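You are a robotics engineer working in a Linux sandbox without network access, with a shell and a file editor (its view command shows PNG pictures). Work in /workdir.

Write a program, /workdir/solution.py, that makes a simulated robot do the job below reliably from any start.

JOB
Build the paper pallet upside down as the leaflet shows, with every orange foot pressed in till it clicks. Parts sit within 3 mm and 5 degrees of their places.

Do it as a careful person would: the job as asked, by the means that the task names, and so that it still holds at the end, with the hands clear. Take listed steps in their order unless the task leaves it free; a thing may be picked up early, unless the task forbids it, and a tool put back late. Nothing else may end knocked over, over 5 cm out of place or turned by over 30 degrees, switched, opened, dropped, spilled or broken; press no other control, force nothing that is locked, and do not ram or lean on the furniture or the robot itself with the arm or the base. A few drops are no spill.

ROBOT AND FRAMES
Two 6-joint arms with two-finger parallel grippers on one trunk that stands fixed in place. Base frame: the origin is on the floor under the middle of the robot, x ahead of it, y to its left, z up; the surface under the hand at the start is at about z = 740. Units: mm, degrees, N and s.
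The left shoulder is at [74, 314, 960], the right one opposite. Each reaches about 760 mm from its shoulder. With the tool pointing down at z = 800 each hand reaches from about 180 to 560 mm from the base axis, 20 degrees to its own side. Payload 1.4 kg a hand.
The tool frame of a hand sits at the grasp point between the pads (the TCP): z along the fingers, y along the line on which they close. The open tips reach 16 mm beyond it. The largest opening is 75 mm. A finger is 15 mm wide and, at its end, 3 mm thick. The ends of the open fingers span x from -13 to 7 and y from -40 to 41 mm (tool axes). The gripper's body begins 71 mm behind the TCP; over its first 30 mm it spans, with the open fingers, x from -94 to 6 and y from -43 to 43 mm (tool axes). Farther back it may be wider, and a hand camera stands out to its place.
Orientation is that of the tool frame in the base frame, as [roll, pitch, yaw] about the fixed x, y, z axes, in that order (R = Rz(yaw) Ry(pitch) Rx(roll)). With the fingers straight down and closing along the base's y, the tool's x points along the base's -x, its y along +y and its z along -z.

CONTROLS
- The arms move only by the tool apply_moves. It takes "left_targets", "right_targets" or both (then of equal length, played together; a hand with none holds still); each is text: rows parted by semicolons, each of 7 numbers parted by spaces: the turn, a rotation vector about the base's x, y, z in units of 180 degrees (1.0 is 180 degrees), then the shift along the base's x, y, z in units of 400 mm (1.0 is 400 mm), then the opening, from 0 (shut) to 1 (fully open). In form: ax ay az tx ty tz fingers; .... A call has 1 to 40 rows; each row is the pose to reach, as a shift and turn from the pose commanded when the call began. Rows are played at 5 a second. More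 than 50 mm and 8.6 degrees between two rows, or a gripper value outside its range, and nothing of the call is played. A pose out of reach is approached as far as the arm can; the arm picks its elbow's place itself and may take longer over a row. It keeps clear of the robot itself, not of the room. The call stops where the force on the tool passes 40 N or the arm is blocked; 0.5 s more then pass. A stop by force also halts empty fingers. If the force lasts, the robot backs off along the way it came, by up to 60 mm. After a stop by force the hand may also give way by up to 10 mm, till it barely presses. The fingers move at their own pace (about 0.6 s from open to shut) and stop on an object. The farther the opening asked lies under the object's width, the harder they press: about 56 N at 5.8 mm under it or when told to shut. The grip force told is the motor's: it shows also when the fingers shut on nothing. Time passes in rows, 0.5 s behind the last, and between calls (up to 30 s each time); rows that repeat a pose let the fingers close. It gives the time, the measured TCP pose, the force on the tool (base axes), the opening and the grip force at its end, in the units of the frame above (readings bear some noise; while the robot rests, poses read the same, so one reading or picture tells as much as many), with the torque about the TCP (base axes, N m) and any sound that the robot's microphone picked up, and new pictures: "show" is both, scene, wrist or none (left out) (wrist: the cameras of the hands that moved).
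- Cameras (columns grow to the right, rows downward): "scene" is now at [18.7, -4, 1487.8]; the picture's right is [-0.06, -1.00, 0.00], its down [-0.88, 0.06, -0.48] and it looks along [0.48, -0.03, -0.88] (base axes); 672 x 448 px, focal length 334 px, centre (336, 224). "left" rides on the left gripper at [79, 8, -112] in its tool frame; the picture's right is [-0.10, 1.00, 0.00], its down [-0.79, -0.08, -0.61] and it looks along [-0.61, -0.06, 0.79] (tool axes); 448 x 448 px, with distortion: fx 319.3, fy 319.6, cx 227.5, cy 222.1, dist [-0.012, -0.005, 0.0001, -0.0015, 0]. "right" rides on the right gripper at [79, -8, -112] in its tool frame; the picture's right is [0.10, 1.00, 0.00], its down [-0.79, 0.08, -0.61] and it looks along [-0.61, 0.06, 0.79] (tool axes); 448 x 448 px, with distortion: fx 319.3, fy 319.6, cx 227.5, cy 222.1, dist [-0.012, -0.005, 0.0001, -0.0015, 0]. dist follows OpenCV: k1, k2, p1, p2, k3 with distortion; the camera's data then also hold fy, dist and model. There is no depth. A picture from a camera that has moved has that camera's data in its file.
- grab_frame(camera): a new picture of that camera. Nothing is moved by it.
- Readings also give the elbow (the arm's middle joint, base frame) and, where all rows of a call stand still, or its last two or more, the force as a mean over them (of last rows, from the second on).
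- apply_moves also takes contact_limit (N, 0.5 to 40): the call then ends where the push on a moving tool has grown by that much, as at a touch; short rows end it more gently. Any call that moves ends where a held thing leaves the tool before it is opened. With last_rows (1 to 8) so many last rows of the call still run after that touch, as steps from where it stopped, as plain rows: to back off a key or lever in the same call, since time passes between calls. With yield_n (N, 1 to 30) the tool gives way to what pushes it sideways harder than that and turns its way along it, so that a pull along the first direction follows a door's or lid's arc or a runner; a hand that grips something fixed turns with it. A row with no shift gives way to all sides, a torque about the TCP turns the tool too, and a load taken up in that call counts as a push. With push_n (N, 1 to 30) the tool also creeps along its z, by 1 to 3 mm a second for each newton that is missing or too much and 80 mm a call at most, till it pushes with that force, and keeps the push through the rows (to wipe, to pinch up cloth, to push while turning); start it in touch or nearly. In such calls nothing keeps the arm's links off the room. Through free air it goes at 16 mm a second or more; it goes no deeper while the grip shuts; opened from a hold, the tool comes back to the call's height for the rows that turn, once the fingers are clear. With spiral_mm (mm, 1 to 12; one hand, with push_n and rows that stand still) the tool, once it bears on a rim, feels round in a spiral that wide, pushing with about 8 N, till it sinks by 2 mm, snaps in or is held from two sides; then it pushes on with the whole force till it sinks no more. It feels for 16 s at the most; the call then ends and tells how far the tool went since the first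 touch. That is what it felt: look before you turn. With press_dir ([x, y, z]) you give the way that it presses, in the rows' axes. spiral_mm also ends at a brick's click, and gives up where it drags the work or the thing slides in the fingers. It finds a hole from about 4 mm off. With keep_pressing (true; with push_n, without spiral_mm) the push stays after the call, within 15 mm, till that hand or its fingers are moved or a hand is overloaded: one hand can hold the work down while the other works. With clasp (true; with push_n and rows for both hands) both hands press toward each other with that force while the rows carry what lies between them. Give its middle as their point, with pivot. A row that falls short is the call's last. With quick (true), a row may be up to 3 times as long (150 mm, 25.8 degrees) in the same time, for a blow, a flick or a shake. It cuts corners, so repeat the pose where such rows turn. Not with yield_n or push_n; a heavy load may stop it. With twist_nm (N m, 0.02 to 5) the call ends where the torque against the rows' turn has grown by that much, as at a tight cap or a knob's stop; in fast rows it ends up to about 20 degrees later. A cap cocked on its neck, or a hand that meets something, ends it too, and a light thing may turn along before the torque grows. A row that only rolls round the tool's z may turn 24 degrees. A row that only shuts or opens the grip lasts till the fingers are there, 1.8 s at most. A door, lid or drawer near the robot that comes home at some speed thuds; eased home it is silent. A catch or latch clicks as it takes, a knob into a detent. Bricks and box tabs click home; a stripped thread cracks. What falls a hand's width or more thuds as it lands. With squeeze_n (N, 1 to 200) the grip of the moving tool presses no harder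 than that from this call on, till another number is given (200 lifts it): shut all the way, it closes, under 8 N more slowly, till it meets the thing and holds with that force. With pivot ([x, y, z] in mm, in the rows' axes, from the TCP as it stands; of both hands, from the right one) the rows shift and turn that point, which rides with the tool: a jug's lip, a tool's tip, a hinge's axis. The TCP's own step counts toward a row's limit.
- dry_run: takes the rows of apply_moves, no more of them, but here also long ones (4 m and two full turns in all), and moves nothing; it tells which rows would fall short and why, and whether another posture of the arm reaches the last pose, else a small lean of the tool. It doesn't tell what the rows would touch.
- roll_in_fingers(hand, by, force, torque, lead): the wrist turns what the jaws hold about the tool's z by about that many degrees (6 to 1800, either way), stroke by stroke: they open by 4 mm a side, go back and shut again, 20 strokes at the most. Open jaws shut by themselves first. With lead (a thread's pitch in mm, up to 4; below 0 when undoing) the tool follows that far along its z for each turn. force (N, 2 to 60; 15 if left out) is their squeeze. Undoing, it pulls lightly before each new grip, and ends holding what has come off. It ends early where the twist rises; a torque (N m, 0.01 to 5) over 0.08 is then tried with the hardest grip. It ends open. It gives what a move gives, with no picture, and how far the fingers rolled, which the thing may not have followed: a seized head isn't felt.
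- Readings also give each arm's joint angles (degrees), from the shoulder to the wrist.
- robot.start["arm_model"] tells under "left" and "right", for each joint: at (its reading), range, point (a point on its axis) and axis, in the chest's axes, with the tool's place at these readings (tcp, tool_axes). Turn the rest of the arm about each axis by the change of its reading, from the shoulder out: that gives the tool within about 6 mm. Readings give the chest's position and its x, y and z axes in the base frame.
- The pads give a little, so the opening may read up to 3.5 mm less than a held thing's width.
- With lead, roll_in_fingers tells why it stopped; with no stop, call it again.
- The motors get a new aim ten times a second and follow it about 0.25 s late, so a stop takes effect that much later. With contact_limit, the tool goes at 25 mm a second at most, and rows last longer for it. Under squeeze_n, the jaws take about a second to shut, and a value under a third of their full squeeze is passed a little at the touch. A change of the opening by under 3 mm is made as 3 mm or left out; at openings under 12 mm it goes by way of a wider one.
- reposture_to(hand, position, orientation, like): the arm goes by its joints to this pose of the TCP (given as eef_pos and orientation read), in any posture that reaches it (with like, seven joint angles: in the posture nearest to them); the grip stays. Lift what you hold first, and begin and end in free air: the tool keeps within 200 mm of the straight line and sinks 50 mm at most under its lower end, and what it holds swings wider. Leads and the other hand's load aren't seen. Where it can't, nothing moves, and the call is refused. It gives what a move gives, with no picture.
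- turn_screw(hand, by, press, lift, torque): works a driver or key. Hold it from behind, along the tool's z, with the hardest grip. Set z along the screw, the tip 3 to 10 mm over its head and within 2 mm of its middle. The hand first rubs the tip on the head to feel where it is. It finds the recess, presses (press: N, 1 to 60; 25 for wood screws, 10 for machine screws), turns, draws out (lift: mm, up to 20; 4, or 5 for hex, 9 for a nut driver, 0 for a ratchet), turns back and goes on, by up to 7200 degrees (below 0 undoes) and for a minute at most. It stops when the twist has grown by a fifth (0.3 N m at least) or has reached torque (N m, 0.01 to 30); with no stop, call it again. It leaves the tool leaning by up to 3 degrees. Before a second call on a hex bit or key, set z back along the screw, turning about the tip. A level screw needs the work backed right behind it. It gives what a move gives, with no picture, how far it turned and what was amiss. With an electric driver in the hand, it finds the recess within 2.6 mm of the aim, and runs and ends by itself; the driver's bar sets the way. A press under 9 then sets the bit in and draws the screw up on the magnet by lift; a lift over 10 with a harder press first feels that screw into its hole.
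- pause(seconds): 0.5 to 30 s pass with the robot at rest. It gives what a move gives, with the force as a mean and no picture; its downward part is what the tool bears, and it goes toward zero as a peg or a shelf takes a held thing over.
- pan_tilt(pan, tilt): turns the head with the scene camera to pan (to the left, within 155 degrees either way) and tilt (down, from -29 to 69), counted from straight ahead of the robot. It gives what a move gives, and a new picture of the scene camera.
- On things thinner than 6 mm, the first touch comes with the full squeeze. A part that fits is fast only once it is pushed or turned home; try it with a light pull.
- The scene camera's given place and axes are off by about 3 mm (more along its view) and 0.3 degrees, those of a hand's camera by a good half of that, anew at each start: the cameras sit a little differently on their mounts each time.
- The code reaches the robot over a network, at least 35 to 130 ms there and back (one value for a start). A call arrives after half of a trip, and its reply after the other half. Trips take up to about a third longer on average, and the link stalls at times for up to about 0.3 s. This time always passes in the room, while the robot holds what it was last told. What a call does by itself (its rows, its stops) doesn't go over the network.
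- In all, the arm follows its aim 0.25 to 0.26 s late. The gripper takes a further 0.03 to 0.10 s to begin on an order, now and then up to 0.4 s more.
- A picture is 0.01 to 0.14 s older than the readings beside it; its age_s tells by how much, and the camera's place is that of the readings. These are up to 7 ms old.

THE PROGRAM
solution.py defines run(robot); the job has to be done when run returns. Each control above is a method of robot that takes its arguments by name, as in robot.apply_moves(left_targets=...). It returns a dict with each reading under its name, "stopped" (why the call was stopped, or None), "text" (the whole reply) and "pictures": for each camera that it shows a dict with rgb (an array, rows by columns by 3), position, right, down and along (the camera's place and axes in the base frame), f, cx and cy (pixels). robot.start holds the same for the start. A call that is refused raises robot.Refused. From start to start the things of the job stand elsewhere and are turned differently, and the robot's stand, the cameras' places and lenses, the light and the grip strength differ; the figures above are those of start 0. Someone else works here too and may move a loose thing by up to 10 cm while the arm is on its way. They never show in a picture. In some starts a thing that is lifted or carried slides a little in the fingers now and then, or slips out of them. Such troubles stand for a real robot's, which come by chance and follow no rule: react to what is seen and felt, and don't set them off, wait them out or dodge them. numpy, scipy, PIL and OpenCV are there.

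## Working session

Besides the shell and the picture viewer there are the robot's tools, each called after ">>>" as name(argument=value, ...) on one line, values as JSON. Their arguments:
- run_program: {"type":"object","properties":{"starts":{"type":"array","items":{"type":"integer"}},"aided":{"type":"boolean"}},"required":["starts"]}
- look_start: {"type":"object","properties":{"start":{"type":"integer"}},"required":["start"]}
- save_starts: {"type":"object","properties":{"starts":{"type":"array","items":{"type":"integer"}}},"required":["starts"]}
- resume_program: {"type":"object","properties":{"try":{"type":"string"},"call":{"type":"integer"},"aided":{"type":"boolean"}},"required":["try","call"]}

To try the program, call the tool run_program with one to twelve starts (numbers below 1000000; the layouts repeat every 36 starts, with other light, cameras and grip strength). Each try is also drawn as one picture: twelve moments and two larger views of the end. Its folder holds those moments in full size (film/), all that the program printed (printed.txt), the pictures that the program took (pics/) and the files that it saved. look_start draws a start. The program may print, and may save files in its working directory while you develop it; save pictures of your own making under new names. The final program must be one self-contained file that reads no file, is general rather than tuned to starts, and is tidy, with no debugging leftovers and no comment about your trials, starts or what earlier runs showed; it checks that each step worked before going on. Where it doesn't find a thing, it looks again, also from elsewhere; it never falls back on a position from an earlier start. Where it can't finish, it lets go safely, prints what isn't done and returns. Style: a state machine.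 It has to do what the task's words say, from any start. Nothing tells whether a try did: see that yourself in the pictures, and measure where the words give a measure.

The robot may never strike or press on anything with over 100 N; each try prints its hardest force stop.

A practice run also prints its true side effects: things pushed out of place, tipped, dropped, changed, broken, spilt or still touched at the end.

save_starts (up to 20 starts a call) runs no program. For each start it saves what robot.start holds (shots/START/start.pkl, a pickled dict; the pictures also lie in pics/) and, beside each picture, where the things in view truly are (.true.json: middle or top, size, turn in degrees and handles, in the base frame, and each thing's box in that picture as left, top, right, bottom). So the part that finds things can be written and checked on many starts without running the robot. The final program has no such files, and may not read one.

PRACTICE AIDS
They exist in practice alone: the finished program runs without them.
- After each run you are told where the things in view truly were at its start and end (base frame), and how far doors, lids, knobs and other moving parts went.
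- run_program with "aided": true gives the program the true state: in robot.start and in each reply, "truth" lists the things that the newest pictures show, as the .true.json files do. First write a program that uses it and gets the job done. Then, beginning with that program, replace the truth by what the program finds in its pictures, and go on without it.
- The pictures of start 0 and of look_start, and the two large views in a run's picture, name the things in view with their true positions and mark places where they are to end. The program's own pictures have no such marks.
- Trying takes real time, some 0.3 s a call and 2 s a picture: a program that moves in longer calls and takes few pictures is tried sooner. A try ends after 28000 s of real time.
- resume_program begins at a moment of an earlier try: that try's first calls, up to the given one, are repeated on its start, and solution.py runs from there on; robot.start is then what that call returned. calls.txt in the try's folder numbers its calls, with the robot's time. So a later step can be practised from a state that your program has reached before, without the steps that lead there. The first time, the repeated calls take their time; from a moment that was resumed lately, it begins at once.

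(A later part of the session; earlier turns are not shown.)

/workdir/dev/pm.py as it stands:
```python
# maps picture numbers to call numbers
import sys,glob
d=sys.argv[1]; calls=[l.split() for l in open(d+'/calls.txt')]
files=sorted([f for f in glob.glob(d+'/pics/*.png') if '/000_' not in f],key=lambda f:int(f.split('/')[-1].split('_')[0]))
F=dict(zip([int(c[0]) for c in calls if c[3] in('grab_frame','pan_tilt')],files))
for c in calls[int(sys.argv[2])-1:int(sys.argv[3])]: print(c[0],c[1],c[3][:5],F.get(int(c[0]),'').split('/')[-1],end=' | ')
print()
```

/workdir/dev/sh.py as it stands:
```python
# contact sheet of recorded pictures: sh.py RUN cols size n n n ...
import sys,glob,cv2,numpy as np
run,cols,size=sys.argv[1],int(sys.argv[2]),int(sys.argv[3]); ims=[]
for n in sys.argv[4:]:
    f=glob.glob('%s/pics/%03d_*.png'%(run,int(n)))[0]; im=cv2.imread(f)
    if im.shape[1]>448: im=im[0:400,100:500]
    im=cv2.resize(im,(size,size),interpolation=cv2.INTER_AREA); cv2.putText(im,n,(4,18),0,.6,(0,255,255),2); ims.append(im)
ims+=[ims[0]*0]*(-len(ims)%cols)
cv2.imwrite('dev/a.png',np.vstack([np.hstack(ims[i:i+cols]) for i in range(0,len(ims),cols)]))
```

>>> run_program(starts=[432,433,434,435,436,437,438,439,440,441,442,443])

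```text
start 432: the program ran to its end; ended at 1019 s after 511 calls; force stops 0; side effects: none; picture: runs/077_start432/film.png
truly, at the start (base frame, mm): pallet deck middle [468.0, -40.0, 750.0], turned -93.0 degrees; pallet core middle [314.0, 221.0, 770.0], turned 81.0 degrees; pallet core middle [288.0, 304.0, 770.0], turned 159.0 degrees; pallet core middle [381.0, 387.0, 770.0], turned 161.0 degrees; pallet core middle [370.0, 297.0, 770.0], turned -54.0 degrees; pallet core middle [478.0, 524.0, 770.0], turned -45.0 degrees; pallet core middle [548.0, 345.0, 770.0], turned -180.0 degrees; pallet runner middle [432.0, -293.0, 748.0], turned -90.0 degrees; pallet runner middle [464.0, -391.0, 748.0], turned -89.0 degrees; pallet foot middle [514.0, 221.0, 781.0], turned -81.0 degrees; pallet foot middle [764.0, 262.0, 761.0], turned -40.0 degrees; pallet foot middle [448.0, 383.0, 761.0], turned 170.0 degrees; pallet foot middle [587.0, 256.0, 761.0], turned -177.0 degrees; pallet foot middle [764.0, 421.0, 761.0], turned 125.0 degrees; pallet foot middle [661.0, 462.0, 761.0], turned 138.0 degrees
truly, at the end (base frame, mm): pallet deck middle [468.0, -39.0, 750.0], turned -93.0 degrees; pallet core middle [579.0, -44.0, 780.0], turned 170.0 degrees; pallet runner middle [461.0, -199.0, 812.0], turned -93.0 degrees; pallet runner middle [469.0, -39.0, 812.0], turned -93.0 degrees; pallet runner middle [476.0, 120.0, 812.0], turned 87.0 degrees; pallet foot middle [366.0, 126.0, 791.0], turned -104.0 degrees; pallet foot middle [570.0, -204.0, 791.0], turned 47.0 degrees; pallet foot middle [586.0, 115.0, 791.0], turned -160.0 degrees; pallet foot middle [578.0, -44.0, 791.0], turned 132.0 degrees; pallet foot middle [351.0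, -194.0, 791.0], turned 57.0 degrees; pallet foot middle [358.0, -34.0, 791.0], turned 156.0 degrees
The pallet is built, and all six feet clicked.

start 433: the program ran to its end; ended at 1217 s after 593 calls; force stops 0; side effects: none; picture: runs/077_start433/film.png
truly, at the start (base frame, mm): pallet deck middle [467.0, 18.0, 750.0], turned -91.0 degrees; pallet core middle [509.0, 267.0, 770.0], turned -13.0 degrees; pallet core middle [396.0, 374.0, 770.0], turned -68.0 degrees; pallet core middle [325.0, 287.0, 770.0], turned -48.0 degrees; pallet core middle [599.0, 298.0, 770.0], turned -91.0 degrees; pallet core middle [815.0, 311.0, 770.0], turned 147.0 degrees; pallet core middle [679.0, 232.0, 770.0], turned -147.0 degrees; pallet runner middle [474.0, -246.0, 748.0], turned -91.0 degrees; pallet runner middle [523.0, -344.0, 748.0], turned -84.0 degrees; pallet runner middle [487.0, -495.0, 748.0], turned 74.0 degrees; pallet foot middle [671.0, 154.0, 761.0], turned 49.0 degrees; pallet foot middle [504.0, 479.0, 761.0], turned 1.0 degrees; pallet foot middle [565.0, 360.0, 761.0], turned -97.0 degrees; pallet foot middle [380.0, 557.0, 761.0], turned 64.0 degrees; pallet foot middle [686.0, 312.0, 761.0], turned 134.0 degrees; pallet foot middle [691.0, 516.0, 761.0], turned -7.0 degrees
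truly, at the end (base frame, mm): pallet deck middle [467.0, 18.0, 750.0], turned -92.0 degrees; pallet core middle [572.0, -145.0, 780.0], turned -138.0 degrees; pallet core middle [577.0, 15.0, 780.0], turned -170.0 degrees; pallet runner middle [467.0, 18.0, 812.0], turned -91.0 degrees; pallet runner middle [462.0, -142.0, 812.0], turned -92.0 degrees; pallet runner middle [472.0, 178.0, 812.0], turned 88.0 degrees; pallet foot middle [577.0, 15.0, 791.0], turned 139.0 degrees; pallet foot middle [353.0, -139.0, 791.0], turned 75.0 degrees; pallet foot middle [361.0, 181.0, 791.0], turned 65.0 degrees; pallet foot middle [581.0, 175.0, 791.0], turned -126.0 degrees; pallet foot middle [573.0, -145.0, 791.0], turned 30.0 degrees; pallet foot middle [357.0, 21.0, 791.0], turned 120.0 degrees
The pallet is built, and all six feet clicked.

start 434: the program ran to its end; ended at 1016 s after 523 calls; force stops 0; side effects: none; picture: runs/077_start434/film.png
truly, at the start (base frame, mm): pallet deck middle [458.0, 64.0, 750.0], turned -93.0 degrees; pallet core middle [341.0, 575.0, 770.0], turned -90.0 degrees; pallet core middle [352.0, 416.0, 770.0], turned 63.0 degrees; pallet core middle [327.0, 498.0, 770.0], turned -100.0 degrees; pallet core middle [521.0, 352.0, 770.0], turned 73.0 degrees; pallet core middle [595.0, 577.0, 770.0], turned -139.0 degrees; pallet core middle [637.0, 493.0, 770.0], turned 175.0 degrees; pallet runner middle [470.0, -196.0, 748.0], turned -88.0 degrees; pallet runner middle [540.0, -281.0, 748.0], turned -89.0 degrees; pallet runner middle [479.0, -461.0, 748.0], turned -106.0 degrees; pallet foot middle [300.0, 331.0, 761.0], turned 173.0 degrees; pallet foot middle [410.0, 416.0, 761.0], turned -166.0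 degrees; pallet foot middle [663.0, 375.0, 761.0], turned 135.0 degrees; pallet foot middle [440.0, 589.0, 761.0], turned -24.0 degrees; pallet foot middle [659.0, 262.0, 761.0], turned -132.0 degrees; pallet foot middle [517.0, 455.0, 761.0], turned -141.0 degrees
truly, at the end (base frame, mm): pallet deck middle [458.0, 65.0, 750.0], turned -93.0 degrees; pallet core middle [357.0, 231.0, 780.0], turned -116.0 degrees; pallet core middle [560.0, -101.0, 780.0], turned 100.0 degrees; pallet runner middle [468.0, 225.0, 812.0], turned -93.0 degrees; pallet runner middle [450.0, -95.0, 812.0], turned -93.0 degrees; pallet runner middle [458.0, 65.0, 812.0], turned -93.0 degrees; pallet foot middle [358.0, 231.0, 791.0], turned 153.0 degrees; pallet foot middle [340.0, -89.0, 791.0], turned -9.0 degrees; pallet foot middle [559.0, -101.0, 791.0], turned 128.0 degrees; pallet foot middle [568.0, 59.0, 791.0], turned -161.0 degrees; pallet foot middle [349.0, 71.0, 791.0], turned 118.0 degrees; pallet foot middle [577.0, 218.0, 791.0], turned 92.0 degrees
The pallet is built, and all six feet clicked.

start 435: the program ran to its end; ended at 1002 s after 524 calls; force stops 0; side effects: none; picture: runs/077_start435/film.png
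truly, at the start (base frame, mm): pallet deck middle [443.0, 127.0, 750.0], turned -94.0 degrees; pallet core middle [315.0, 396.0, 770.0], turned 161.0 degrees; pallet core middle [318.0, 526.0, 770.0], turned -128.0 degrees; pallet core middle [526.0, 554.0, 770.0], turned 146.0 degrees; pallet core middle [408.0, 672.0, 770.0], turned 113.0 degrees; pallet core middle [570.0, 676.0, 770.0], turned -161.0 degrees; pallet core middle [428.0, 434.0, 770.0], turned 5.0 degrees; pallet runner middle [467.0, -142.0, 748.0], turned -90.0 degrees; pallet runner middle [508.0, -239.0, 748.0], turned -89.0 degrees; pallet runner middle [583.0, -360.0, 748.0], turned 84.0 degrees; pallet foot middle [537.0, 396.0, 761.0], turned 10.0 degrees; pallet foot middle [536.0, 468.0, 781.0], turned -90.0 degrees; pallet foot middle [701.0, 404.0, 761.0], turned -94.0 degrees; pallet foot middle [402.0, 548.0, 761.0], turned 149.0 degrees; pallet foot middle [681.0, 558.0, 761.0], turned 42.0 degrees; pallet foot middle [608.0, 474.0, 781.0], turned -110.0 degrees
truly, at the end (base frame, mm): pallet deck middle [443.0, 127.0, 750.0], turned -94.0 degrees; pallet core middle [346.0, 295.0, 780.0], turned 140.0 degrees; pallet core middle [564.0, 279.0, 780.0], turned 64.0 degrees; pallet core middle [542.0, -40.0, 780.0], turned 129.0 degrees; pallet runner middle [455.0, 287.0, 812.0], turned -94.0 degrees; pallet runner middle [432.0, -32.0, 812.0], turned -94.0 degrees; pallet runner middle [444.0, 129.0, 812.0], turned 86.0 degrees; pallet foot middle [345.0, 295.0, 791.0], turned 131.0 degrees; pallet foot middle [334.0, 135.0, 791.0], turned -139.0 degrees; pallet foot middle [542.0, -40.0, 791.0], turned 155.0 degrees; pallet foot middle [565.0, 279.0, 791.0], turned 122.0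 degrees; pallet foot middle [553.0, 120.0, 791.0], turned 151.0 degrees; pallet foot middle [322.0, -24.0, 791.0], turned -180.0 degrees
Trouble: a foot lies otherwise than planned
The pallet is built, and all six feet clicked.

start 436: the program ran to its end; ended at 1155 s after 577 calls; force stops 0; side effects: none; picture: runs/077_start436/film.png
truly, at the start (base frame, mm): pallet deck middle [490.0, -21.0, 750.0], turned -87.0 degrees; pallet core middle [317.0, 262.0, 770.0], turned 2.0 degrees; pallet core middle [521.0, 419.0, 770.0], turned 166.0 degrees; pallet core middle [372.0, 466.0, 770.0], turned -87.0 degrees; pallet core middle [412.0, 246.0, 770.0], turned -101.0 degrees; pallet core middle [698.0, 474.0, 770.0], turned 58.0 degrees; pallet core middle [623.0, 441.0, 770.0], turned -175.0 degrees; pallet runner middle [523.0, -280.0, 748.0], turned -89.0 degrees; pallet runner middle [441.0, -558.0, 748.0], turned -80.0 degrees; pallet foot middle [500.0, 330.0, 761.0], turned 70.0 degrees; pallet foot middle [385.0, 364.0, 761.0], turned 51.0 degrees; pallet foot middle [686.0, 262.0, 761.0], turned -56.0 degrees; pallet foot middle [553.0, 240.0, 761.0], turned 2.0 degrees; pallet foot middle [666.0, 158.0, 761.0], turned 178.0 degrees; pallet foot middle [485.0, 501.0, 761.0], turned -162.0 degrees
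truly, at the end (base frame, mm): pallet deck middle [454.0, -25.0, 750.0], turned -87.0 degrees; pallet core middle [564.0, -18.0, 780.0], turned 139.0 degrees; pallet runner middle [445.0, 135.0, 812.0], turned -86.0 degrees; pallet runner middle [455.0, -24.0, 812.0], turned 93.0 degrees; pallet runner middle [464.0, -185.0, 812.0], turned -86.0 degrees; pallet foot middle [344.0, -31.0, 791.0], turned 82.0 degrees; pallet foot middle [554.0, 141.0, 791.0], turned -130.0 degrees; pallet foot middle [564.0, -19.0, 791.0], turned -176.0 degrees; pallet foot middle [353.0, -191.0, 791.0], turned 168.0 degrees; pallet foot middle [573.0, -178.0, 791.0], turned 94.0 degrees; pallet foot middle [335.0, 128.0, 791.0], turned 123.0 degrees
The pallet is built, and all six feet clicked.

start 437: the program ran to its end; ended at 1037 s after 543 calls; force stops 0; side effects: none; picture: runs/077_start437/film.png
truly, at the start (base frame, mm): pallet deck middle [363.0, -90.0, 750.0], turned -88.0 degrees; pallet core middle [309.0, 296.0, 770.0], turned -168.0 degrees; pallet core middle [211.0, 273.0, 770.0], turned -22.0 degrees; pallet core middle [481.0, 168.0, 770.0], turned 169.0 degrees; pallet core middle [237.0, 203.0, 770.0], turned 94.0 degrees; pallet core middle [383.0, 201.0, 770.0], turned -2.0 degrees; pallet core middle [243.0, 352.0, 770.0], turned 85.0 degrees; pallet runner middle [401.0, -346.0, 748.0], turned -87.0 degrees; pallet runner middle [382.0, -448.0, 748.0], turned -88.0 degrees; pallet runner middle [480.0, -574.0, 748.0], turned 100.0 degrees; pallet foot middle [571.0, 43.0, 761.0], turned -172.0 degrees; pallet foot middle [544.0, 313.0, 761.0], turned -8.0 degrees; pallet foot middle [444.0, 302.0, 761.0], turned 59.0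 degrees; pallet foot middle [546.0, 208.0, 761.0], turned 159.0 degrees; pallet foot middle [359.0, 467.0, 761.0], turned 103.0 degrees; pallet foot middle [487.0, 417.0, 761.0], turned -20.0 degrees
truly, at the end (base frame, mm): pallet deck middle [363.0, -89.0, 750.0], turned -88.0 degrees; pallet core middle [478.0, -246.0, 780.0], turned -70.0 degrees; pallet core middle [473.0, -85.0, 780.0], turned 132.0 degrees; pallet core middle [258.0, -253.0, 780.0], turned 60.0 degrees; pallet core middle [468.0, 74.0, 780.0], turned -13.0 degrees; pallet runner middle [368.0, -250.0, 812.0], turned -88.0 degrees; pallet runner middle [358.0, 71.0, 812.0], turned -88.0 degrees; pallet runner middle [364.0, -89.0, 812.0], turned 92.0 degrees; pallet foot middle [478.0, -246.0, 791.0], turned 164.0 degrees; pallet foot middle [468.0, 74.0, 791.0], turned 148.0 degrees; pallet foot middle [253.0, -93.0, 791.0], turned 61.0 degrees; pallet foot middle [248.0, 67.0, 791.0], turned 168.0 degrees; pallet foot middle [258.0, -253.0, 791.0], turned 13.0 degrees; pallet foot middle [473.0, -86.0, 791.0], turned 180.0 degrees
Trouble: a core is not where it was
Trouble: the right arm stopped: stopped in row 7 (right hand): the held thing left the tool; the commanded pose is now the measured one
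Trouble: the right arm stopped: out of reach
The pallet is built, and all six feet clicked.

start 438: the program ran to its end; ended at 1066 s after 557 calls; force stops 1, the hardest at 50 N; side effects: pp foot3 on the floor; picture: runs/077_start438/film.png
truly, at the start (base frame, mm): pallet deck middle [395.0, -41.0, 750.0], turned -88.0 degrees; pallet core middle [275.0, 246.0, 770.0], turned -22.0 degrees; pallet core middle [332.0, 405.0, 770.0], turned -172.0 degrees; pallet core middle [342.0, 514.0, 770.0], turned 121.0 degrees; pallet core middle [594.0, 46.0, 770.0], turned 95.0 degrees; pallet core middle [446.0, 451.0, 770.0], turned -96.0 degrees; pallet core middle [542.0, 434.0, 770.0], turned 37.0 degrees; pallet runner middle [413.0, -300.0, 748.0], turned -89.0 degrees; pallet runner middle [450.0, -422.0, 748.0], turned -90.0 degrees; pallet runner middle [384.0, -558.0, 748.0], turned 102.0 degrees; pallet foot middle [369.0, 208.0, 761.0], turned -103.0 degrees; pallet foot middle [508.0, 307.0, 761.0], turned -144.0 degrees; pallet foot middle [411.0, 313.0, 761.0], turned -89.0 degrees; pallet foot middle [256.0, 364.0, 761.0], turned 21.0 degrees; pallet foot middle [604.0, 260.0, 761.0], turned 134.0 degrees; pallet foot middle [638.0, 387.0, 761.0], turned -58.0 degrees
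truly, at the end (base frame, mm): pallet deck middle [395.0, -41.0, 750.0], turned -88.0 degrees; pallet core middle [511.0, -197.0, 780.0], turned 63.0 degrees; pallet core middle [505.0, -36.0, 780.0], turned -154.0 degrees; pallet core middle [292.0, -206.0, 780.0], turned -80.0 degrees; pallet runner middle [401.0, -201.0, 812.0], turned -87.0 degrees; pallet runner middle [388.0, 119.0, 812.0], turned -88.0 degrees; pallet runner middle [395.0, -41.0, 812.0], turned 92.0 degrees; pallet foot middle [285.0, -46.0, 791.0], turned 179.0 degrees; pallet foot middle [498.0, 123.0, 791.0], turned 148.0 degrees; pallet foot middle [278.0, 114.0, 791.0], turned 79.0 degrees; pallet foot middle [339.0, 433.0, 21.0], turned 78.0 degrees; pallet foot middle [505.0, -36.0, 791.0], turned -1.0 degrees; pallet foot middle [512.0, -196.0, 791.0], turned 64.0 degrees
Trouble: the left arm stopped: stopped in row 6 (left hand): the held thing left the tool; the commanded pose is now the measured one
Trouble: the left arm stopped: stopped in row 5 (left hand): the force on the tool passed its limit at 50 N (the readings are from after the stop); the commanded pose is now the measured one
Not done: 1 feet not surely clicked in

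start 439: the program ran to its end; ended at 966 s after 505 calls; force stops 0; side effects: none; picture: runs/077_start439/film.png
truly, at the start (base frame, mm): pallet deck middle [434.0, -90.0, 750.0], turned -88.0 degrees; pallet core middle [310.0, 292.0, 770.0], turned -27.0 degrees; pallet core middle [389.0, 330.0, 770.0], turned -112.0 degrees; pallet core middle [326.0, 440.0, 770.0], turned -24.0 degrees; pallet core middle [444.0, 156.0, 770.0], turned 97.0 degrees; pallet core middle [435.0, 254.0, 770.0], turned -80.0 degrees; pallet core middle [326.0, 162.0, 770.0], turned -158.0 degrees; pallet runner middle [471.0, -347.0, 748.0], turned -87.0 degrees; pallet runner middle [502.0, -435.0, 748.0], turned -89.0 degrees; pallet runner middle [449.0, -536.0, 748.0], turned -94.0 degrees; pallet foot middle [648.0, 198.0, 761.0], turned -85.0 degrees; pallet foot middle [531.0, 280.0, 781.0], turned -98.0 degrees; pallet foot middle [438.0, 441.0, 761.0], turned -126.0 degrees; pallet foot middle [559.0, 196.0, 761.0], turned 45.0 degrees; pallet foot middle [536.0, 399.0, 761.0], turned -82.0 degrees
truly, at the end (base frame, mm): pallet deck middle [434.0, -89.0, 750.0], turned -88.0 degrees; pallet core middle [545.0, -85.0, 780.0], turned -150.0 degrees; pallet core middle [540.0, 74.0, 780.0], turned 141.0 degrees; pallet core middle [548.0, -246.0, 780.0], turned 119.0 degrees; pallet runner middle [430.0, 71.0, 812.0], turned -88.0 degrees; pallet runner middle [434.0, -89.0, 812.0], turned -88.0 degrees; pallet runner middle [438.0, -249.0, 812.0], turned -88.0 degrees; pallet foot middle [549.0, -245.0, 791.0], turned -22.0 degrees; pallet foot middle [319.0, 68.0, 791.0], turned -139.0 degrees; pallet foot middle [329.0, -252.0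, 791.0], turned 33.0 degrees; pallet foot middle [324.0, -92.0, 791.0], turned 112.0 degrees; pallet foot middle [539.0, 74.0, 791.0], turned -177.0 degrees; pallet foot middle [544.0, -86.0, 791.0], turned 105.0 degrees
Trouble: a core is gone from before the fingers
The pallet is built, and all six feet clicked.

start 440: the program ran to its end; ended at 1282 s after 655 calls; force stops 0; side effects: none; picture: runs/077_start440/film.png
truly, at the start (base frame, mm): pallet deck middle [525.0, -30.0, 750.0], turned -90.0 degrees; pallet core middle [336.0, 51.0, 770.0], turned -86.0 degrees; pallet core middle [375.0, 307.0, 770.0], turned 69.0 degrees; pallet core middle [420.0, 474.0, 770.0], turned 155.0 degrees; pallet core middle [704.0, 220.0, 770.0], turned -68.0 degrees; pallet core middle [352.0, 464.0, 770.0], turned -177.0 degrees; pallet core middle [485.0, 234.0, 770.0], turned -28.0 degrees; pallet runner middle [485.0, -293.0, 748.0], turned -93.0 degrees; pallet runner middle [535.0, -388.0, 748.0], turned -85.0 degrees; pallet foot middle [463.0, 391.0, 761.0], turned 101.0 degrees; pallet foot middle [569.0, 371.0, 761.0], turned 26.0 degrees; pallet foot middle [572.0, 238.0, 761.0], turned 136.0 degrees; pallet foot middle [731.0, 102.0, 761.0], turned 179.0 degrees; pallet foot middle [707.0, 313.0, 761.0], turned -20.0 degrees; pallet foot middle [721.0, 435.0, 761.0], turned 65.0 degrees
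truly, at the end (base frame, mm): pallet deck middle [489.0, -35.0, 750.0], turned -89.0 degrees; pallet core middle [600.0, -34.0, 780.0], turned 49.0 degrees; pallet runner middle [490.0, -35.0, 812.0], turned -89.0 degrees; pallet runner middle [488.0, 125.0, 812.0], turned -89.0 degrees; pallet runner middle [490.0, -196.0, 812.0], turned 90.0 degrees; pallet foot middle [597.0, 126.0, 791.0], turned 155.0 degrees; pallet foot middle [379.0, -36.0, 791.0], turned 70.0 degrees; pallet foot middle [601.0, -194.0, 791.0], turned 14.0 degrees; pallet foot middle [381.0, -196.0, 791.0], turned -102.0 degrees; pallet foot middle [599.0, -34.0, 791.0], turned -7.0 degrees; pallet foot middle [377.0, 124.0, 791.0], turned 149.0 degrees
Trouble: the right arm stopped: stopped in row 7 (right hand): the held thing left the tool; the commanded pose is now the measured one
The pallet is built, and all six feet clicked.

start 441: the program ran to its end; ended at 950 s after 499 calls; force stops 0; side effects: none; picture: runs/077_start441/film.png
truly, at the start (base frame, mm): pallet deck middle [375.0, -30.0, 750.0], turned -90.0 degrees; pallet core middle [273.0, 387.0, 770.0], turned -78.0 degrees; pallet core middle [203.0, 464.0, 770.0], turned -5.0 degrees; pallet core middle [590.0, 475.0, 770.0], turned -36.0 degrees; pallet core middle [210.0, 252.0, 770.0], turned 171.0 degrees; pallet core middle [421.0, 329.0, 770.0], turned -117.0 degrees; pallet core middle [586.0, 216.0, 770.0], turned 74.0 degrees; pallet runner middle [391.0, -289.0, 748.0], turned -86.0 degrees; pallet runner middle [371.0, -388.0, 748.0], turned -91.0 degrees; pallet foot middle [293.0, 520.0, 761.0], turned -2.0 degrees; pallet foot middle [363.0, 439.0, 761.0], turned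 118.0 degrees; pallet foot middle [328.0, 285.0, 761.0], turned -6.0 degrees; pallet foot middle [461.0, 223.0, 761.0], turned -123.0 degrees; pallet foot middle [654.0, 364.0, 761.0], turned 11.0 degrees; pallet foot middle [530.0, 364.0, 761.0], turned 65.0 degrees
truly, at the end (base frame, mm): pallet deck middle [375.0, -30.0, 750.0], turned -90.0 degrees; pallet core middle [485.0, -29.0, 780.0], turned 46.0 degrees; pallet runner middle [375.0, -190.0, 812.0], turned -90.0 degrees; pallet runner middle [375.0, -30.0, 812.0], turned -90.0 degrees; pallet runner middle [376.0, 131.0, 812.0], turned -90.0 degrees; pallet foot middle [485.0, 130.0, 791.0], turned 180.0 degrees; pallet foot middle [265.0, -190.0, 791.0], turned 6.0 degrees; pallet foot middle [485.0, -190.0, 791.0], turned 1.0 degrees; pallet foot middle [265.0, -30.0, 791.0], turned 87.0 degrees; pallet foot middle [485.0, -30.0, 791.0], turned 172.0 degrees; pallet foot middle [265.0, 130.0, 791.0], turned 104.0 degrees
The pallet is built, and all six feet clicked.

start 442: the program ran to its end; ended at 995 s after 508 calls; force stops 0; side effects: none; picture: runs/077_start442/film.png
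truly, at the start (base frame, mm): pallet deck middle [504.0, 17.0, 750.0], turned -90.0 degrees; pallet core middle [577.0, 345.0, 770.0], turned -130.0 degrees; pallet core middle [303.0, 178.0, 770.0], turned -177.0 degrees; pallet core middle [349.0, 444.0, 770.0], turned -23.0 degrees; pallet core middle [362.0, 356.0, 770.0], turned 12.0 degrees; pallet core middle [784.0, 305.0, 770.0], turned -1.0 degrees; pallet core middle [351.0, 539.0, 770.0], turned 95.0 degrees; pallet runner middle [475.0, -241.0, 748.0], turned -86.0 degrees; pallet runner middle [517.0, -341.0, 748.0], turned -91.0 degrees; pallet foot middle [565.0, 432.0, 761.0], turned 123.0 degrees; pallet foot middle [438.0, 489.0, 761.0], turned -124.0 degrees; pallet foot middle [723.0, 503.0, 761.0], turned 44.0 degrees; pallet foot middle [638.0, 279.0, 761.0], turned 70.0 degrees; pallet foot middle [546.0, 561.0, 761.0], turned 126.0 degrees; pallet foot middle [465.0, 325.0, 761.0], turned -178.0 degrees
truly, at the end (base frame, mm): pallet deck middle [469.0, 39.0, 750.0], turned -94.0 degrees; pallet core middle [566.0, -128.0, 780.0], turned 91.0 degrees; pallet core middle [579.0, 32.0, 780.0], turned -39.0 degrees; pallet runner middle [470.0, 39.0, 812.0], turned -94.0 degrees; pallet runner middle [482.0, 199.0, 812.0], turned -94.0 degrees; pallet runner middle [457.0, -120.0, 812.0], turned -95.0 degrees; pallet foot middle [567.0, -128.0, 791.0], turned 128.0 degrees; pallet foot middle [591.0, 191.0, 791.0], turned 141.0 degrees; pallet foot middle [348.0, -112.0, 791.0], turned 78.0 degrees; pallet foot middle [360.0, 48.0, 791.0], turned -87.0 degrees; pallet foot middle [372.0, 207.0, 791.0], turned -130.0 degrees; pallet foot middle [579.0, 31.0, 791.0], turned 131.0 degrees
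The pallet is built, and all six feet clicked.

start 443: the program ran to its end; ended at 928 s after 500 calls; force stops 0; side effects: none; picture: runs/077_start443/film.png
truly, at the start (base frame, mm): pallet deck middle [408.0, -40.0, 750.0], turned -88.0 degrees; pallet core middle [331.0, 403.0, 770.0], turned -96.0 degrees; pallet core middle [495.0, 264.0, 770.0], turned 115.0 degrees; pallet core middle [302.0, 474.0, 770.0], turned 49.0 degrees; pallet core middle [348.0, 213.0, 770.0], turned -41.0 degrees; pallet core middle [261.0, 367.0, 770.0], turned -125.0 degrees; pallet core middle [275.0, 280.0, 770.0], turned -91.0 degrees; pallet runner middle [431.0, -299.0, 748.0], turned -88.0 degrees; pallet runner middle [418.0, -384.0, 748.0], turned -90.0 degrees; pallet foot middle [376.0, 294.0, 761.0], turned -170.0 degrees; pallet foot middle [548.0, 484.0, 761.0], turned 38.0 degrees; pallet foot middle [427.0, 432.0, 761.0], turned -107.0 degrees; pallet foot middle [580.0, 243.0, 761.0], turned -9.0 degrees; pallet foot middle [563.0, 373.0, 761.0], turned 46.0 degrees; pallet foot middle [641.0, 385.0, 761.0], turned -116.0 degrees
truly, at the end (base frame, mm): pallet deck middle [408.0, -40.0, 750.0], turned -88.0 degrees; pallet core middle [518.0, -36.0, 780.0], turned 88.0 degrees; pallet runner middle [402.0, 121.0, 812.0], turned -88.0 degrees; pallet runner middle [408.0, -39.0, 812.0], turned -88.0 degrees; pallet runner middle [412.0, -199.0, 812.0], turned 92.0 degrees; pallet foot middle [512.0, 124.0, 791.0], turned 137.0 degrees; pallet foot middle [303.0, -204.0, 791.0], turned -10.0 degrees; pallet foot middle [517.0, -36.0, 791.0], turned 154.0 degrees; pallet foot middle [298.0, -44.0, 791.0], turned 106.0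 degrees; pallet foot middle [292.0, 116.0, 791.0], turned 111.0 degrees; pallet foot middle [523.0, -196.0, 791.0], turned 171.0 degrees
Trouble: a core is gone from before the fingers
Trouble: the left arm stopped: stopped in row 7 (left hand): the held thing left the tool; the commanded pose is now the measured one
The pallet is built, and all six feet clicked.
```

View /workdir/runs/077_start438/film.png

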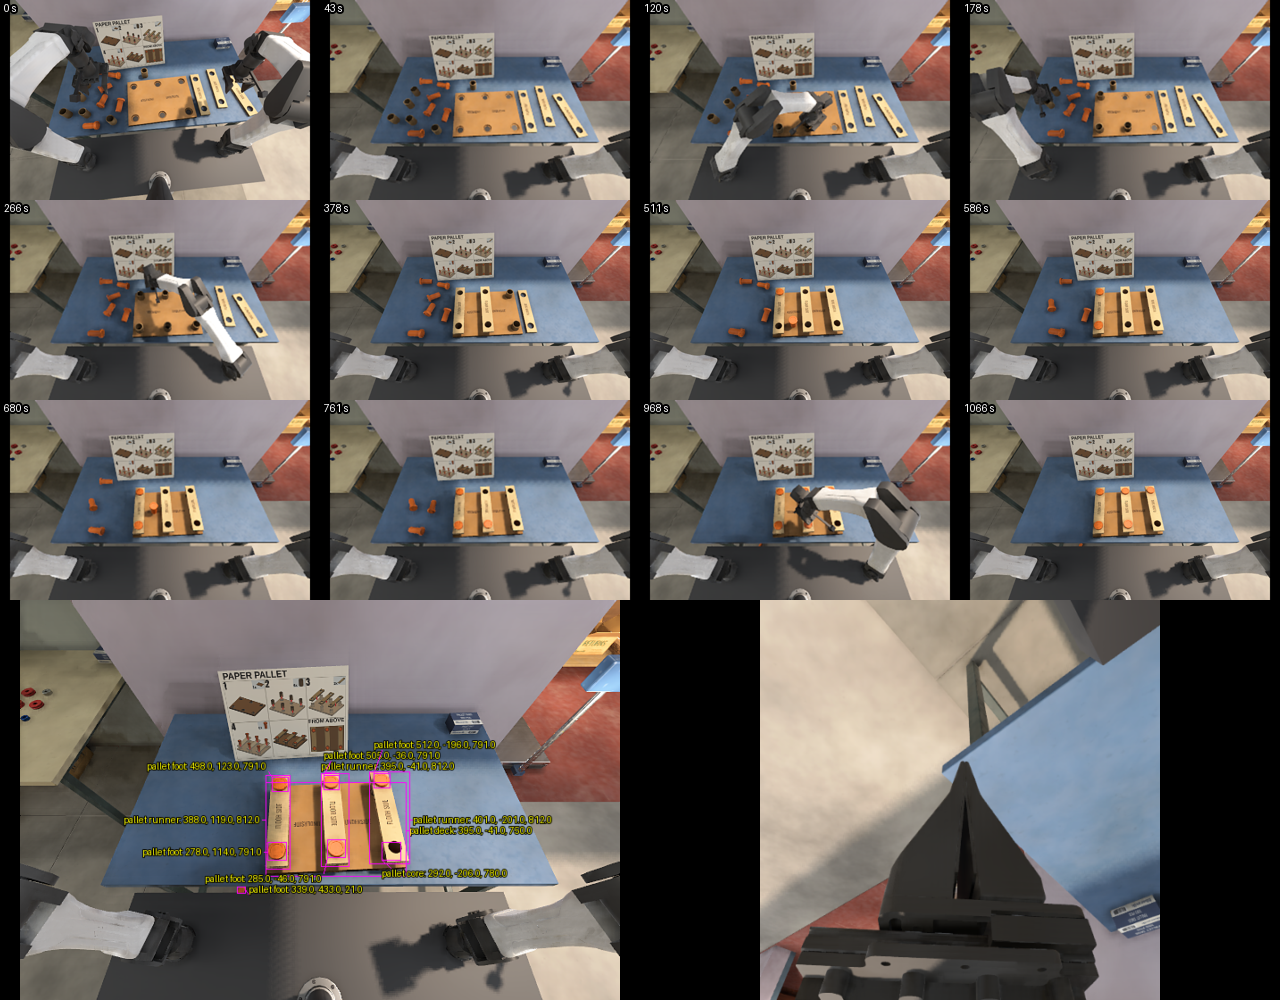

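```bash
cd /workdir && awk 'NF>4' runs/077_start438/calls.txt | cut -c1-150 | head; cat runs/077_start438/printed.txt | cut -c1-100; ls runs/077_start438/pics | grep scene | grep png | tr '\n' ' '; ls runs/077_start438
```

```text
Trouble: the left arm stopped: stopped in row 6 (left hand): the held thing left the tool; the comma
Trouble: the left arm stopped: stopped in row 5 (left hand): the force on the tool passed its limit 
Not done: 1 feet not surely clicked in
000_scene.png 004_scene.png 005_scene.png 051_scene.png 078_scene.png 103_scene.png 127_scene.png 151_scene.png 174_scene.png 197_scene.png 222_scene.png 244_scene.png 255_scene.png 277_scene.png 296_scene.png 320_scene.png 339_scene.png 347_scene.png 366_scene.png 387_scene.png 411_scene.png 430_scene.png 450_scene.png 475_scene.png 493_scene.png 518_scene.png 603_scene.png calls.txt
film
film.png
pics
printed.txt
solution.py
```

```bash
cd /workdir && python dev/pm.py runs/077_start438 425 500 | sed 's/apply  |/a/g; s/grab_ //g'; ls runs/077_start438/pics | grep png | awk -F_ '$1>=470 && $1<=545' | tr '\n' ' '
```

```text
425 829.4 a 426 830.8 a 427 832.4 a 428 834.8 a 429 834.8 473_right.png | 430 840.0 a 431 840.1 475_scene.png | 432 846.3 a 433 846.4 477_left.png | 434 848.2 a 435 848.3 479_left.png | 436 850.8 a 437 852.4 a 438 854.0 a 439 856.6 a 440 858.6 a 441 858.7 485_left.png | 442 864.8 a 443 864.8 487_left.png | 444 867.4 a 445 867.5 489_left.png | 446 869.3 a 447 871.7 a 448 876.7 a 449 876.8 493_scene.png | 450 883.0 a 451 883.0 495_right.png | 452 885.0 a 453 885.1 497_right.png | 454 887.3 a 455 888.7 a 456 890.3 a 457 893.1 a 458 895.1 a 459 895.2 503_right.png | 460 898.3 a 461 898.4 505_right.png | 462 901.1 a 463 901.2 507_right.png | 464 904.2 a 465 904.2 509_right.png | 466 906.3 a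 467 906.4 511_right.png | 468 907.8 a 469 909.0 a 470 910.6 a 471 913.0 a 472 913.0 516_right.png | 473 919.0 a 474 919.1 518_scene.png | 475 923.2 a 476 923.3 520_right.png | 477 925.0 a 478 926.6 a 479 928.2 a 480 929.2 a 481 930.8 a 482 932.4 a 483 936.4 a 484 941.0 a 485 941.1 529_left.png | 486 942.8 a 487 944.1 a 488 945.3 a 489 946.7 a 490 948.3 a 491 949.3 a 492 951.1 a 493 952.5 a 494 957.2 a 495 962.2 a 496 962.3 540_right.png | 497 963.8 a 498 965.2 a 499 966.8 a 500 967.8 a 
473_right.png 475_scene.png 477_left.png 479_left.png 485_left.png 487_left.png 489_left.png 493_scene.png 495_right.png 497_right.png 503_right.png 505_right.png 507_right.png 509_right.png 511_right.png 516_right.png 518_scene.png 520_right.png 529_left.png 540_right.png 
```

```bash
cd /workdir && python dev/sh.py runs/077_start438 4 380 450 475 477 479 485 487 489 493 495 518 520 529; python dev/pm.py runs/077_start438 385 432 | sed 's/apply  |/a/g; s/grab_ //g'; python dev/pm.py runs/077_start438 500 557 | sed 's/apply  |/a/g; s/grab_ //g'
```

```text
385 761.4 a 386 761.4 430_scene.png | 387 766.2 a 388 766.3 432_left.png | 389 768.3 a 390 768.4 434_left.png | 391 770.4 a 392 771.8 a 393 773.2 a 394 775.8 a 395 777.8 a 396 777.9 440_left.png | 397 784.0 a 398 784.1 442_left.png | 399 787.2 a 400 787.3 444_left.png | 401 788.9 a 402 789.0 446_left.png | 403 790.7 a 404 793.1 a 405 798.1 a 406 798.2 450_scene.png | 407 804.6 a 408 804.7 452_right.png | 409 806.7 a 410 806.8 454_right.png | 411 808.9 a 412 811.7 a 413 813.7 a 414 813.8 458_right.png | 415 817.4 a 416 817.4 460_right.png | 417 820.2 a 418 820.2 462_right.png | 419 822.9 a 420 823.0 464_right.png | 421 825.9 a 422 826.0 466_right.png | 423 827.9 a 424 828.0 468_right.png | 425 829.4 a 426 830.8 a 427 832.4 a 428 834.8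 a 429 834.8 473_right.png | 430 840.0 a 431 840.1 475_scene.png | 432 846.3 a 
500 967.8 a 501 969.6 a 502 971.0 a 503 974.3 a 504 974.4 549_right.png | 505 976.0 a 506 977.4 a 507 979.0 a 508 980.0 a 509 980.9 a 510 982.8 a 511 984.1 a 512 989.2 a 513 994.8 a 514 994.9 559_left.png | 515 996.5 a 516 997.9 a 517 999.5 a 518 1000.5 a 519 1001.5 a 520 1003.5 a 521 1004.9 a 522 1010.3 a 523 1016.5 a 524 1016.6 569_right.png | 525 1018.1 a 526 1019.5 a 527 1021.1 a 528 1022.4 a 529 1023.4 a 530 1025.4 a 531 1026.8 a 532 1030.3 a 533 1030.3 579_right.png | 534 1032.0 a 535 1033.4 a 536 1035.0 a 537 1036.0 a 538 1037.5 a 539 1039.1 a 540 1041.4 a 541 1041.5 587_right.png | 542 1043.1 a 543 1044.5 a 544 1046.1 a 545 1047.1 a 546 1048.7 a 547 1050.3 a 548 1052.5 a 549 1052.6 595_right.png | 550 1054.2 a 551 1055.6 a 552 1057.2 a 553 1058.2 a 554 1059.8 a 555 1061.4 a 556 1065.4 a 557 1065.5 603_scene.png | 
```

View /workdir/dev/a.png

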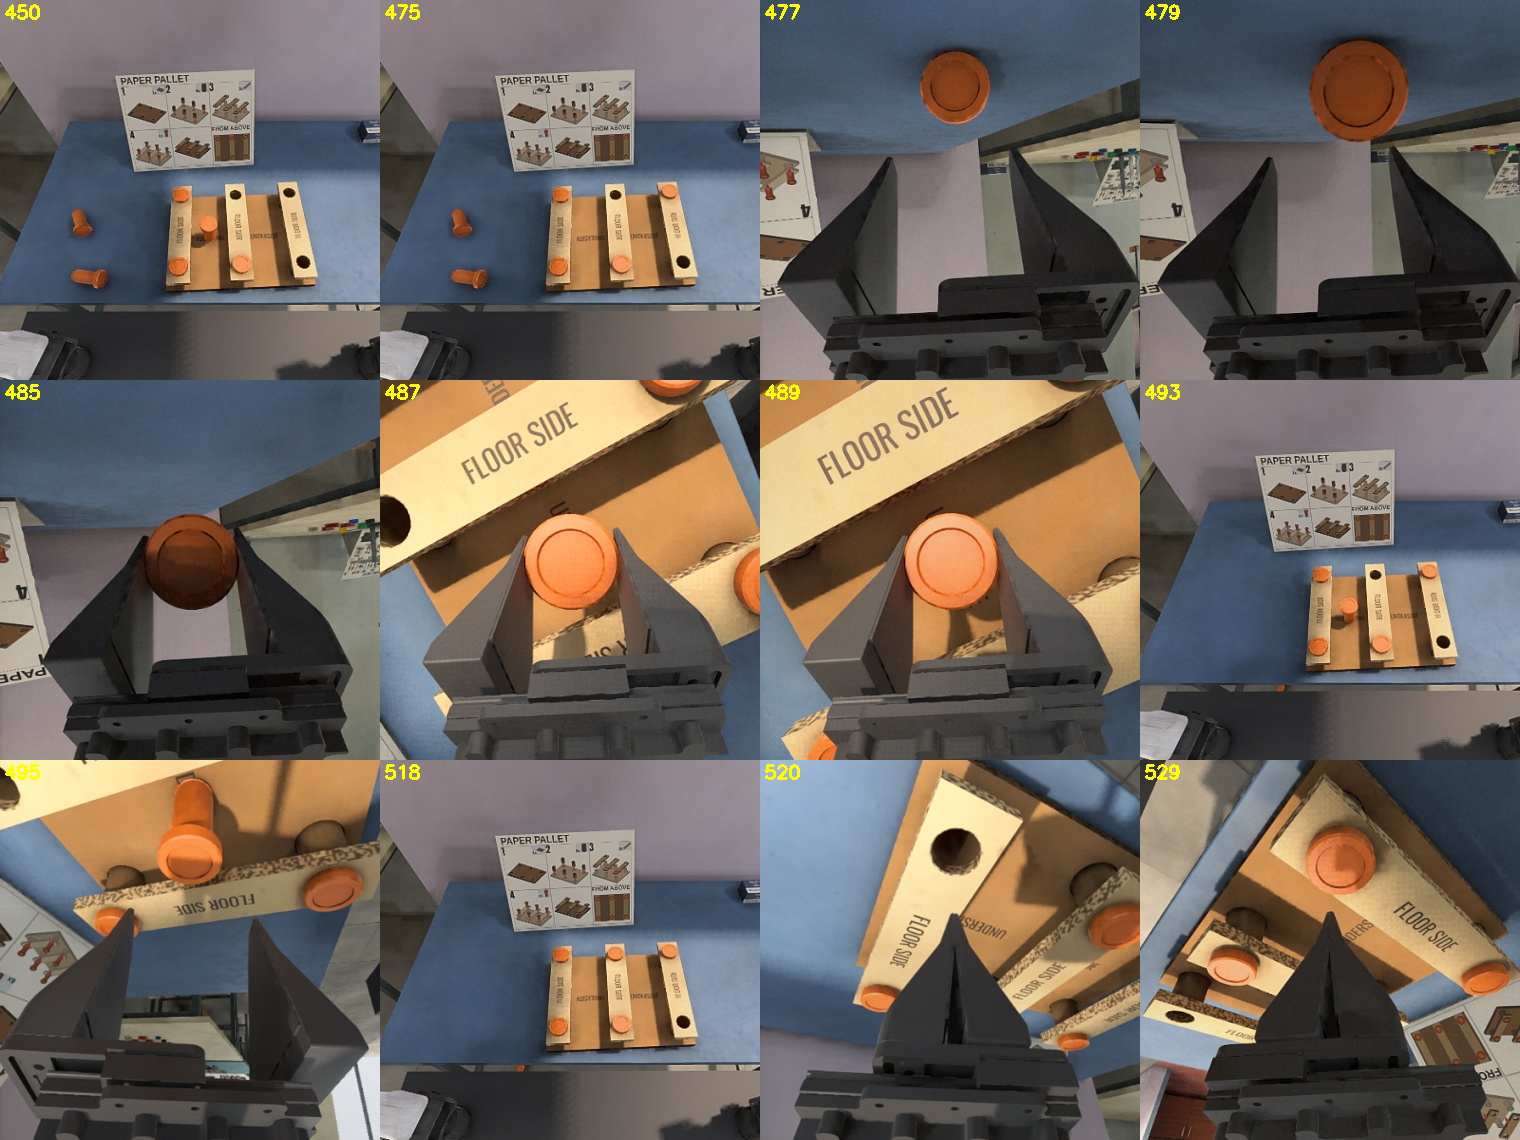

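```bash
cd /workdir && python dev/pm.py runs/077_start438 225 330 | sed 's/apply  |/a/g; s/grab_ //g'; python dev/sh.py runs/077_start438 5 330 244 246 248 255 257 320 322 324 330 332 339 341 343 347 349
```

```text
225 448.9 a 226 450.9 a 227 451.0 263_left.png | 228 457.5 a 229 457.6 265_left.png | 230 460.3 a 231 460.4 268_left.png | 232 462.4 a 233 462.4 270_left.png | 234 463.8 a 235 465.0 a 236 466.6 a 237 468.9 a 238 469.0 275_left.png | 239 474.4 a 240 474.5 277_scene.png | 241 480.8 a 242 480.9 279_left.png | 243 482.9 a 244 483.0 281_left.png | 245 485.1 a 246 486.6 a 247 488.0 a 248 490.6 a 249 492.6 a 250 492.7 287_left.png | 251 499.1 a 252 499.2 289_left.png | 253 502.1 a 254 502.2 292_left.png | 255 503.9 a 256 506.3 a 257 510.9 a 258 511.0 296_scene.png | 259 516.9 a 260 517.0 298_left.png | 261 519.0 a 262 519.1 300_left.png | 263 521.3 a 264 523.9 a 265 525.9 a 266 526.0 304_left.png | 267 529.1 a 268 529.2 306_left.png | 269 532.0 a 270 532.0 308_left.png | 271 535.1 a 272 535.2 310_left.png | 273 537.2 a 274 537.3 312_left.png | 275 538.7 a 276 539.9 a 277 541.5 a 278 543.9 a 279 543.9 318_left.png | 280 548.5 a 281 548.6 320_scene.png | 282 560.1 a 283 560.2 322_left.png | 284 562.1 a 285 562.2 324_left.png | 286 564.1 a 287 565.3 a 288 567.1 a 289 569.7 a 290 571.7 a 291 571.8 330_left.png | 292 575.4 a 293 575.5 332_left.png | 294 578.4 a 295 578.4 335_left.png | 296 580.1 a 297 582.5 a 298 586.3 a 299 586.4 339_scene.png | 300 591.2 a 301 591.3 341_left.png | 302 593.0 a 303 593.1 343_left.png | 304 594.6 a 305 596.3 a 306 600.7 a 307 600.8 347_scene.png | 308 613.0 a 309 613.1 349_left.png | 310 615.1 a 311 615.2 351_left.png | 312 617.4 a 313 618.7 a 314 620.3 a 315 623.1 a 316 625.1 a 317 625.2 357_left.png | 318 629.1 a 319 629.2 359_left.png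 | 320 631.9 a 321 632.0 361_left.png | 322 633.7 a 323 636.1 a 324 641.1 a 325 641.2 366_scene.png | 326 646.7 a 327 646.8 368_left.png | 328 648.7 a 329 648.8 370_left.png | 330 650.6 a 
```

```bash
cd /workdir && python dev/sh.py runs/077_start438 5 300 244 246 248 255 257 320 339 341 343 347; python dev/pm.py runs/077_start438 205 224 | sed 's/apply  |/a/g; s/grab_ //g'
```

```text
205 408.3 a 206 410.7 a 207 410.8 242_right.png | 208 415.1 a 209 415.2 244_scene.png | 210 421.1 a 211 421.2 246_left.png | 212 423.1 a 213 423.2 248_left.png | 214 425.3 a 215 427.9 a 216 430.1 a 217 431.6 a 218 437.1 a 219 437.1 255_scene.png | 220 442.3 a 221 442.4 257_left.png | 222 444.3 a 223 444.4 259_left.png | 224 446.3 a 
```

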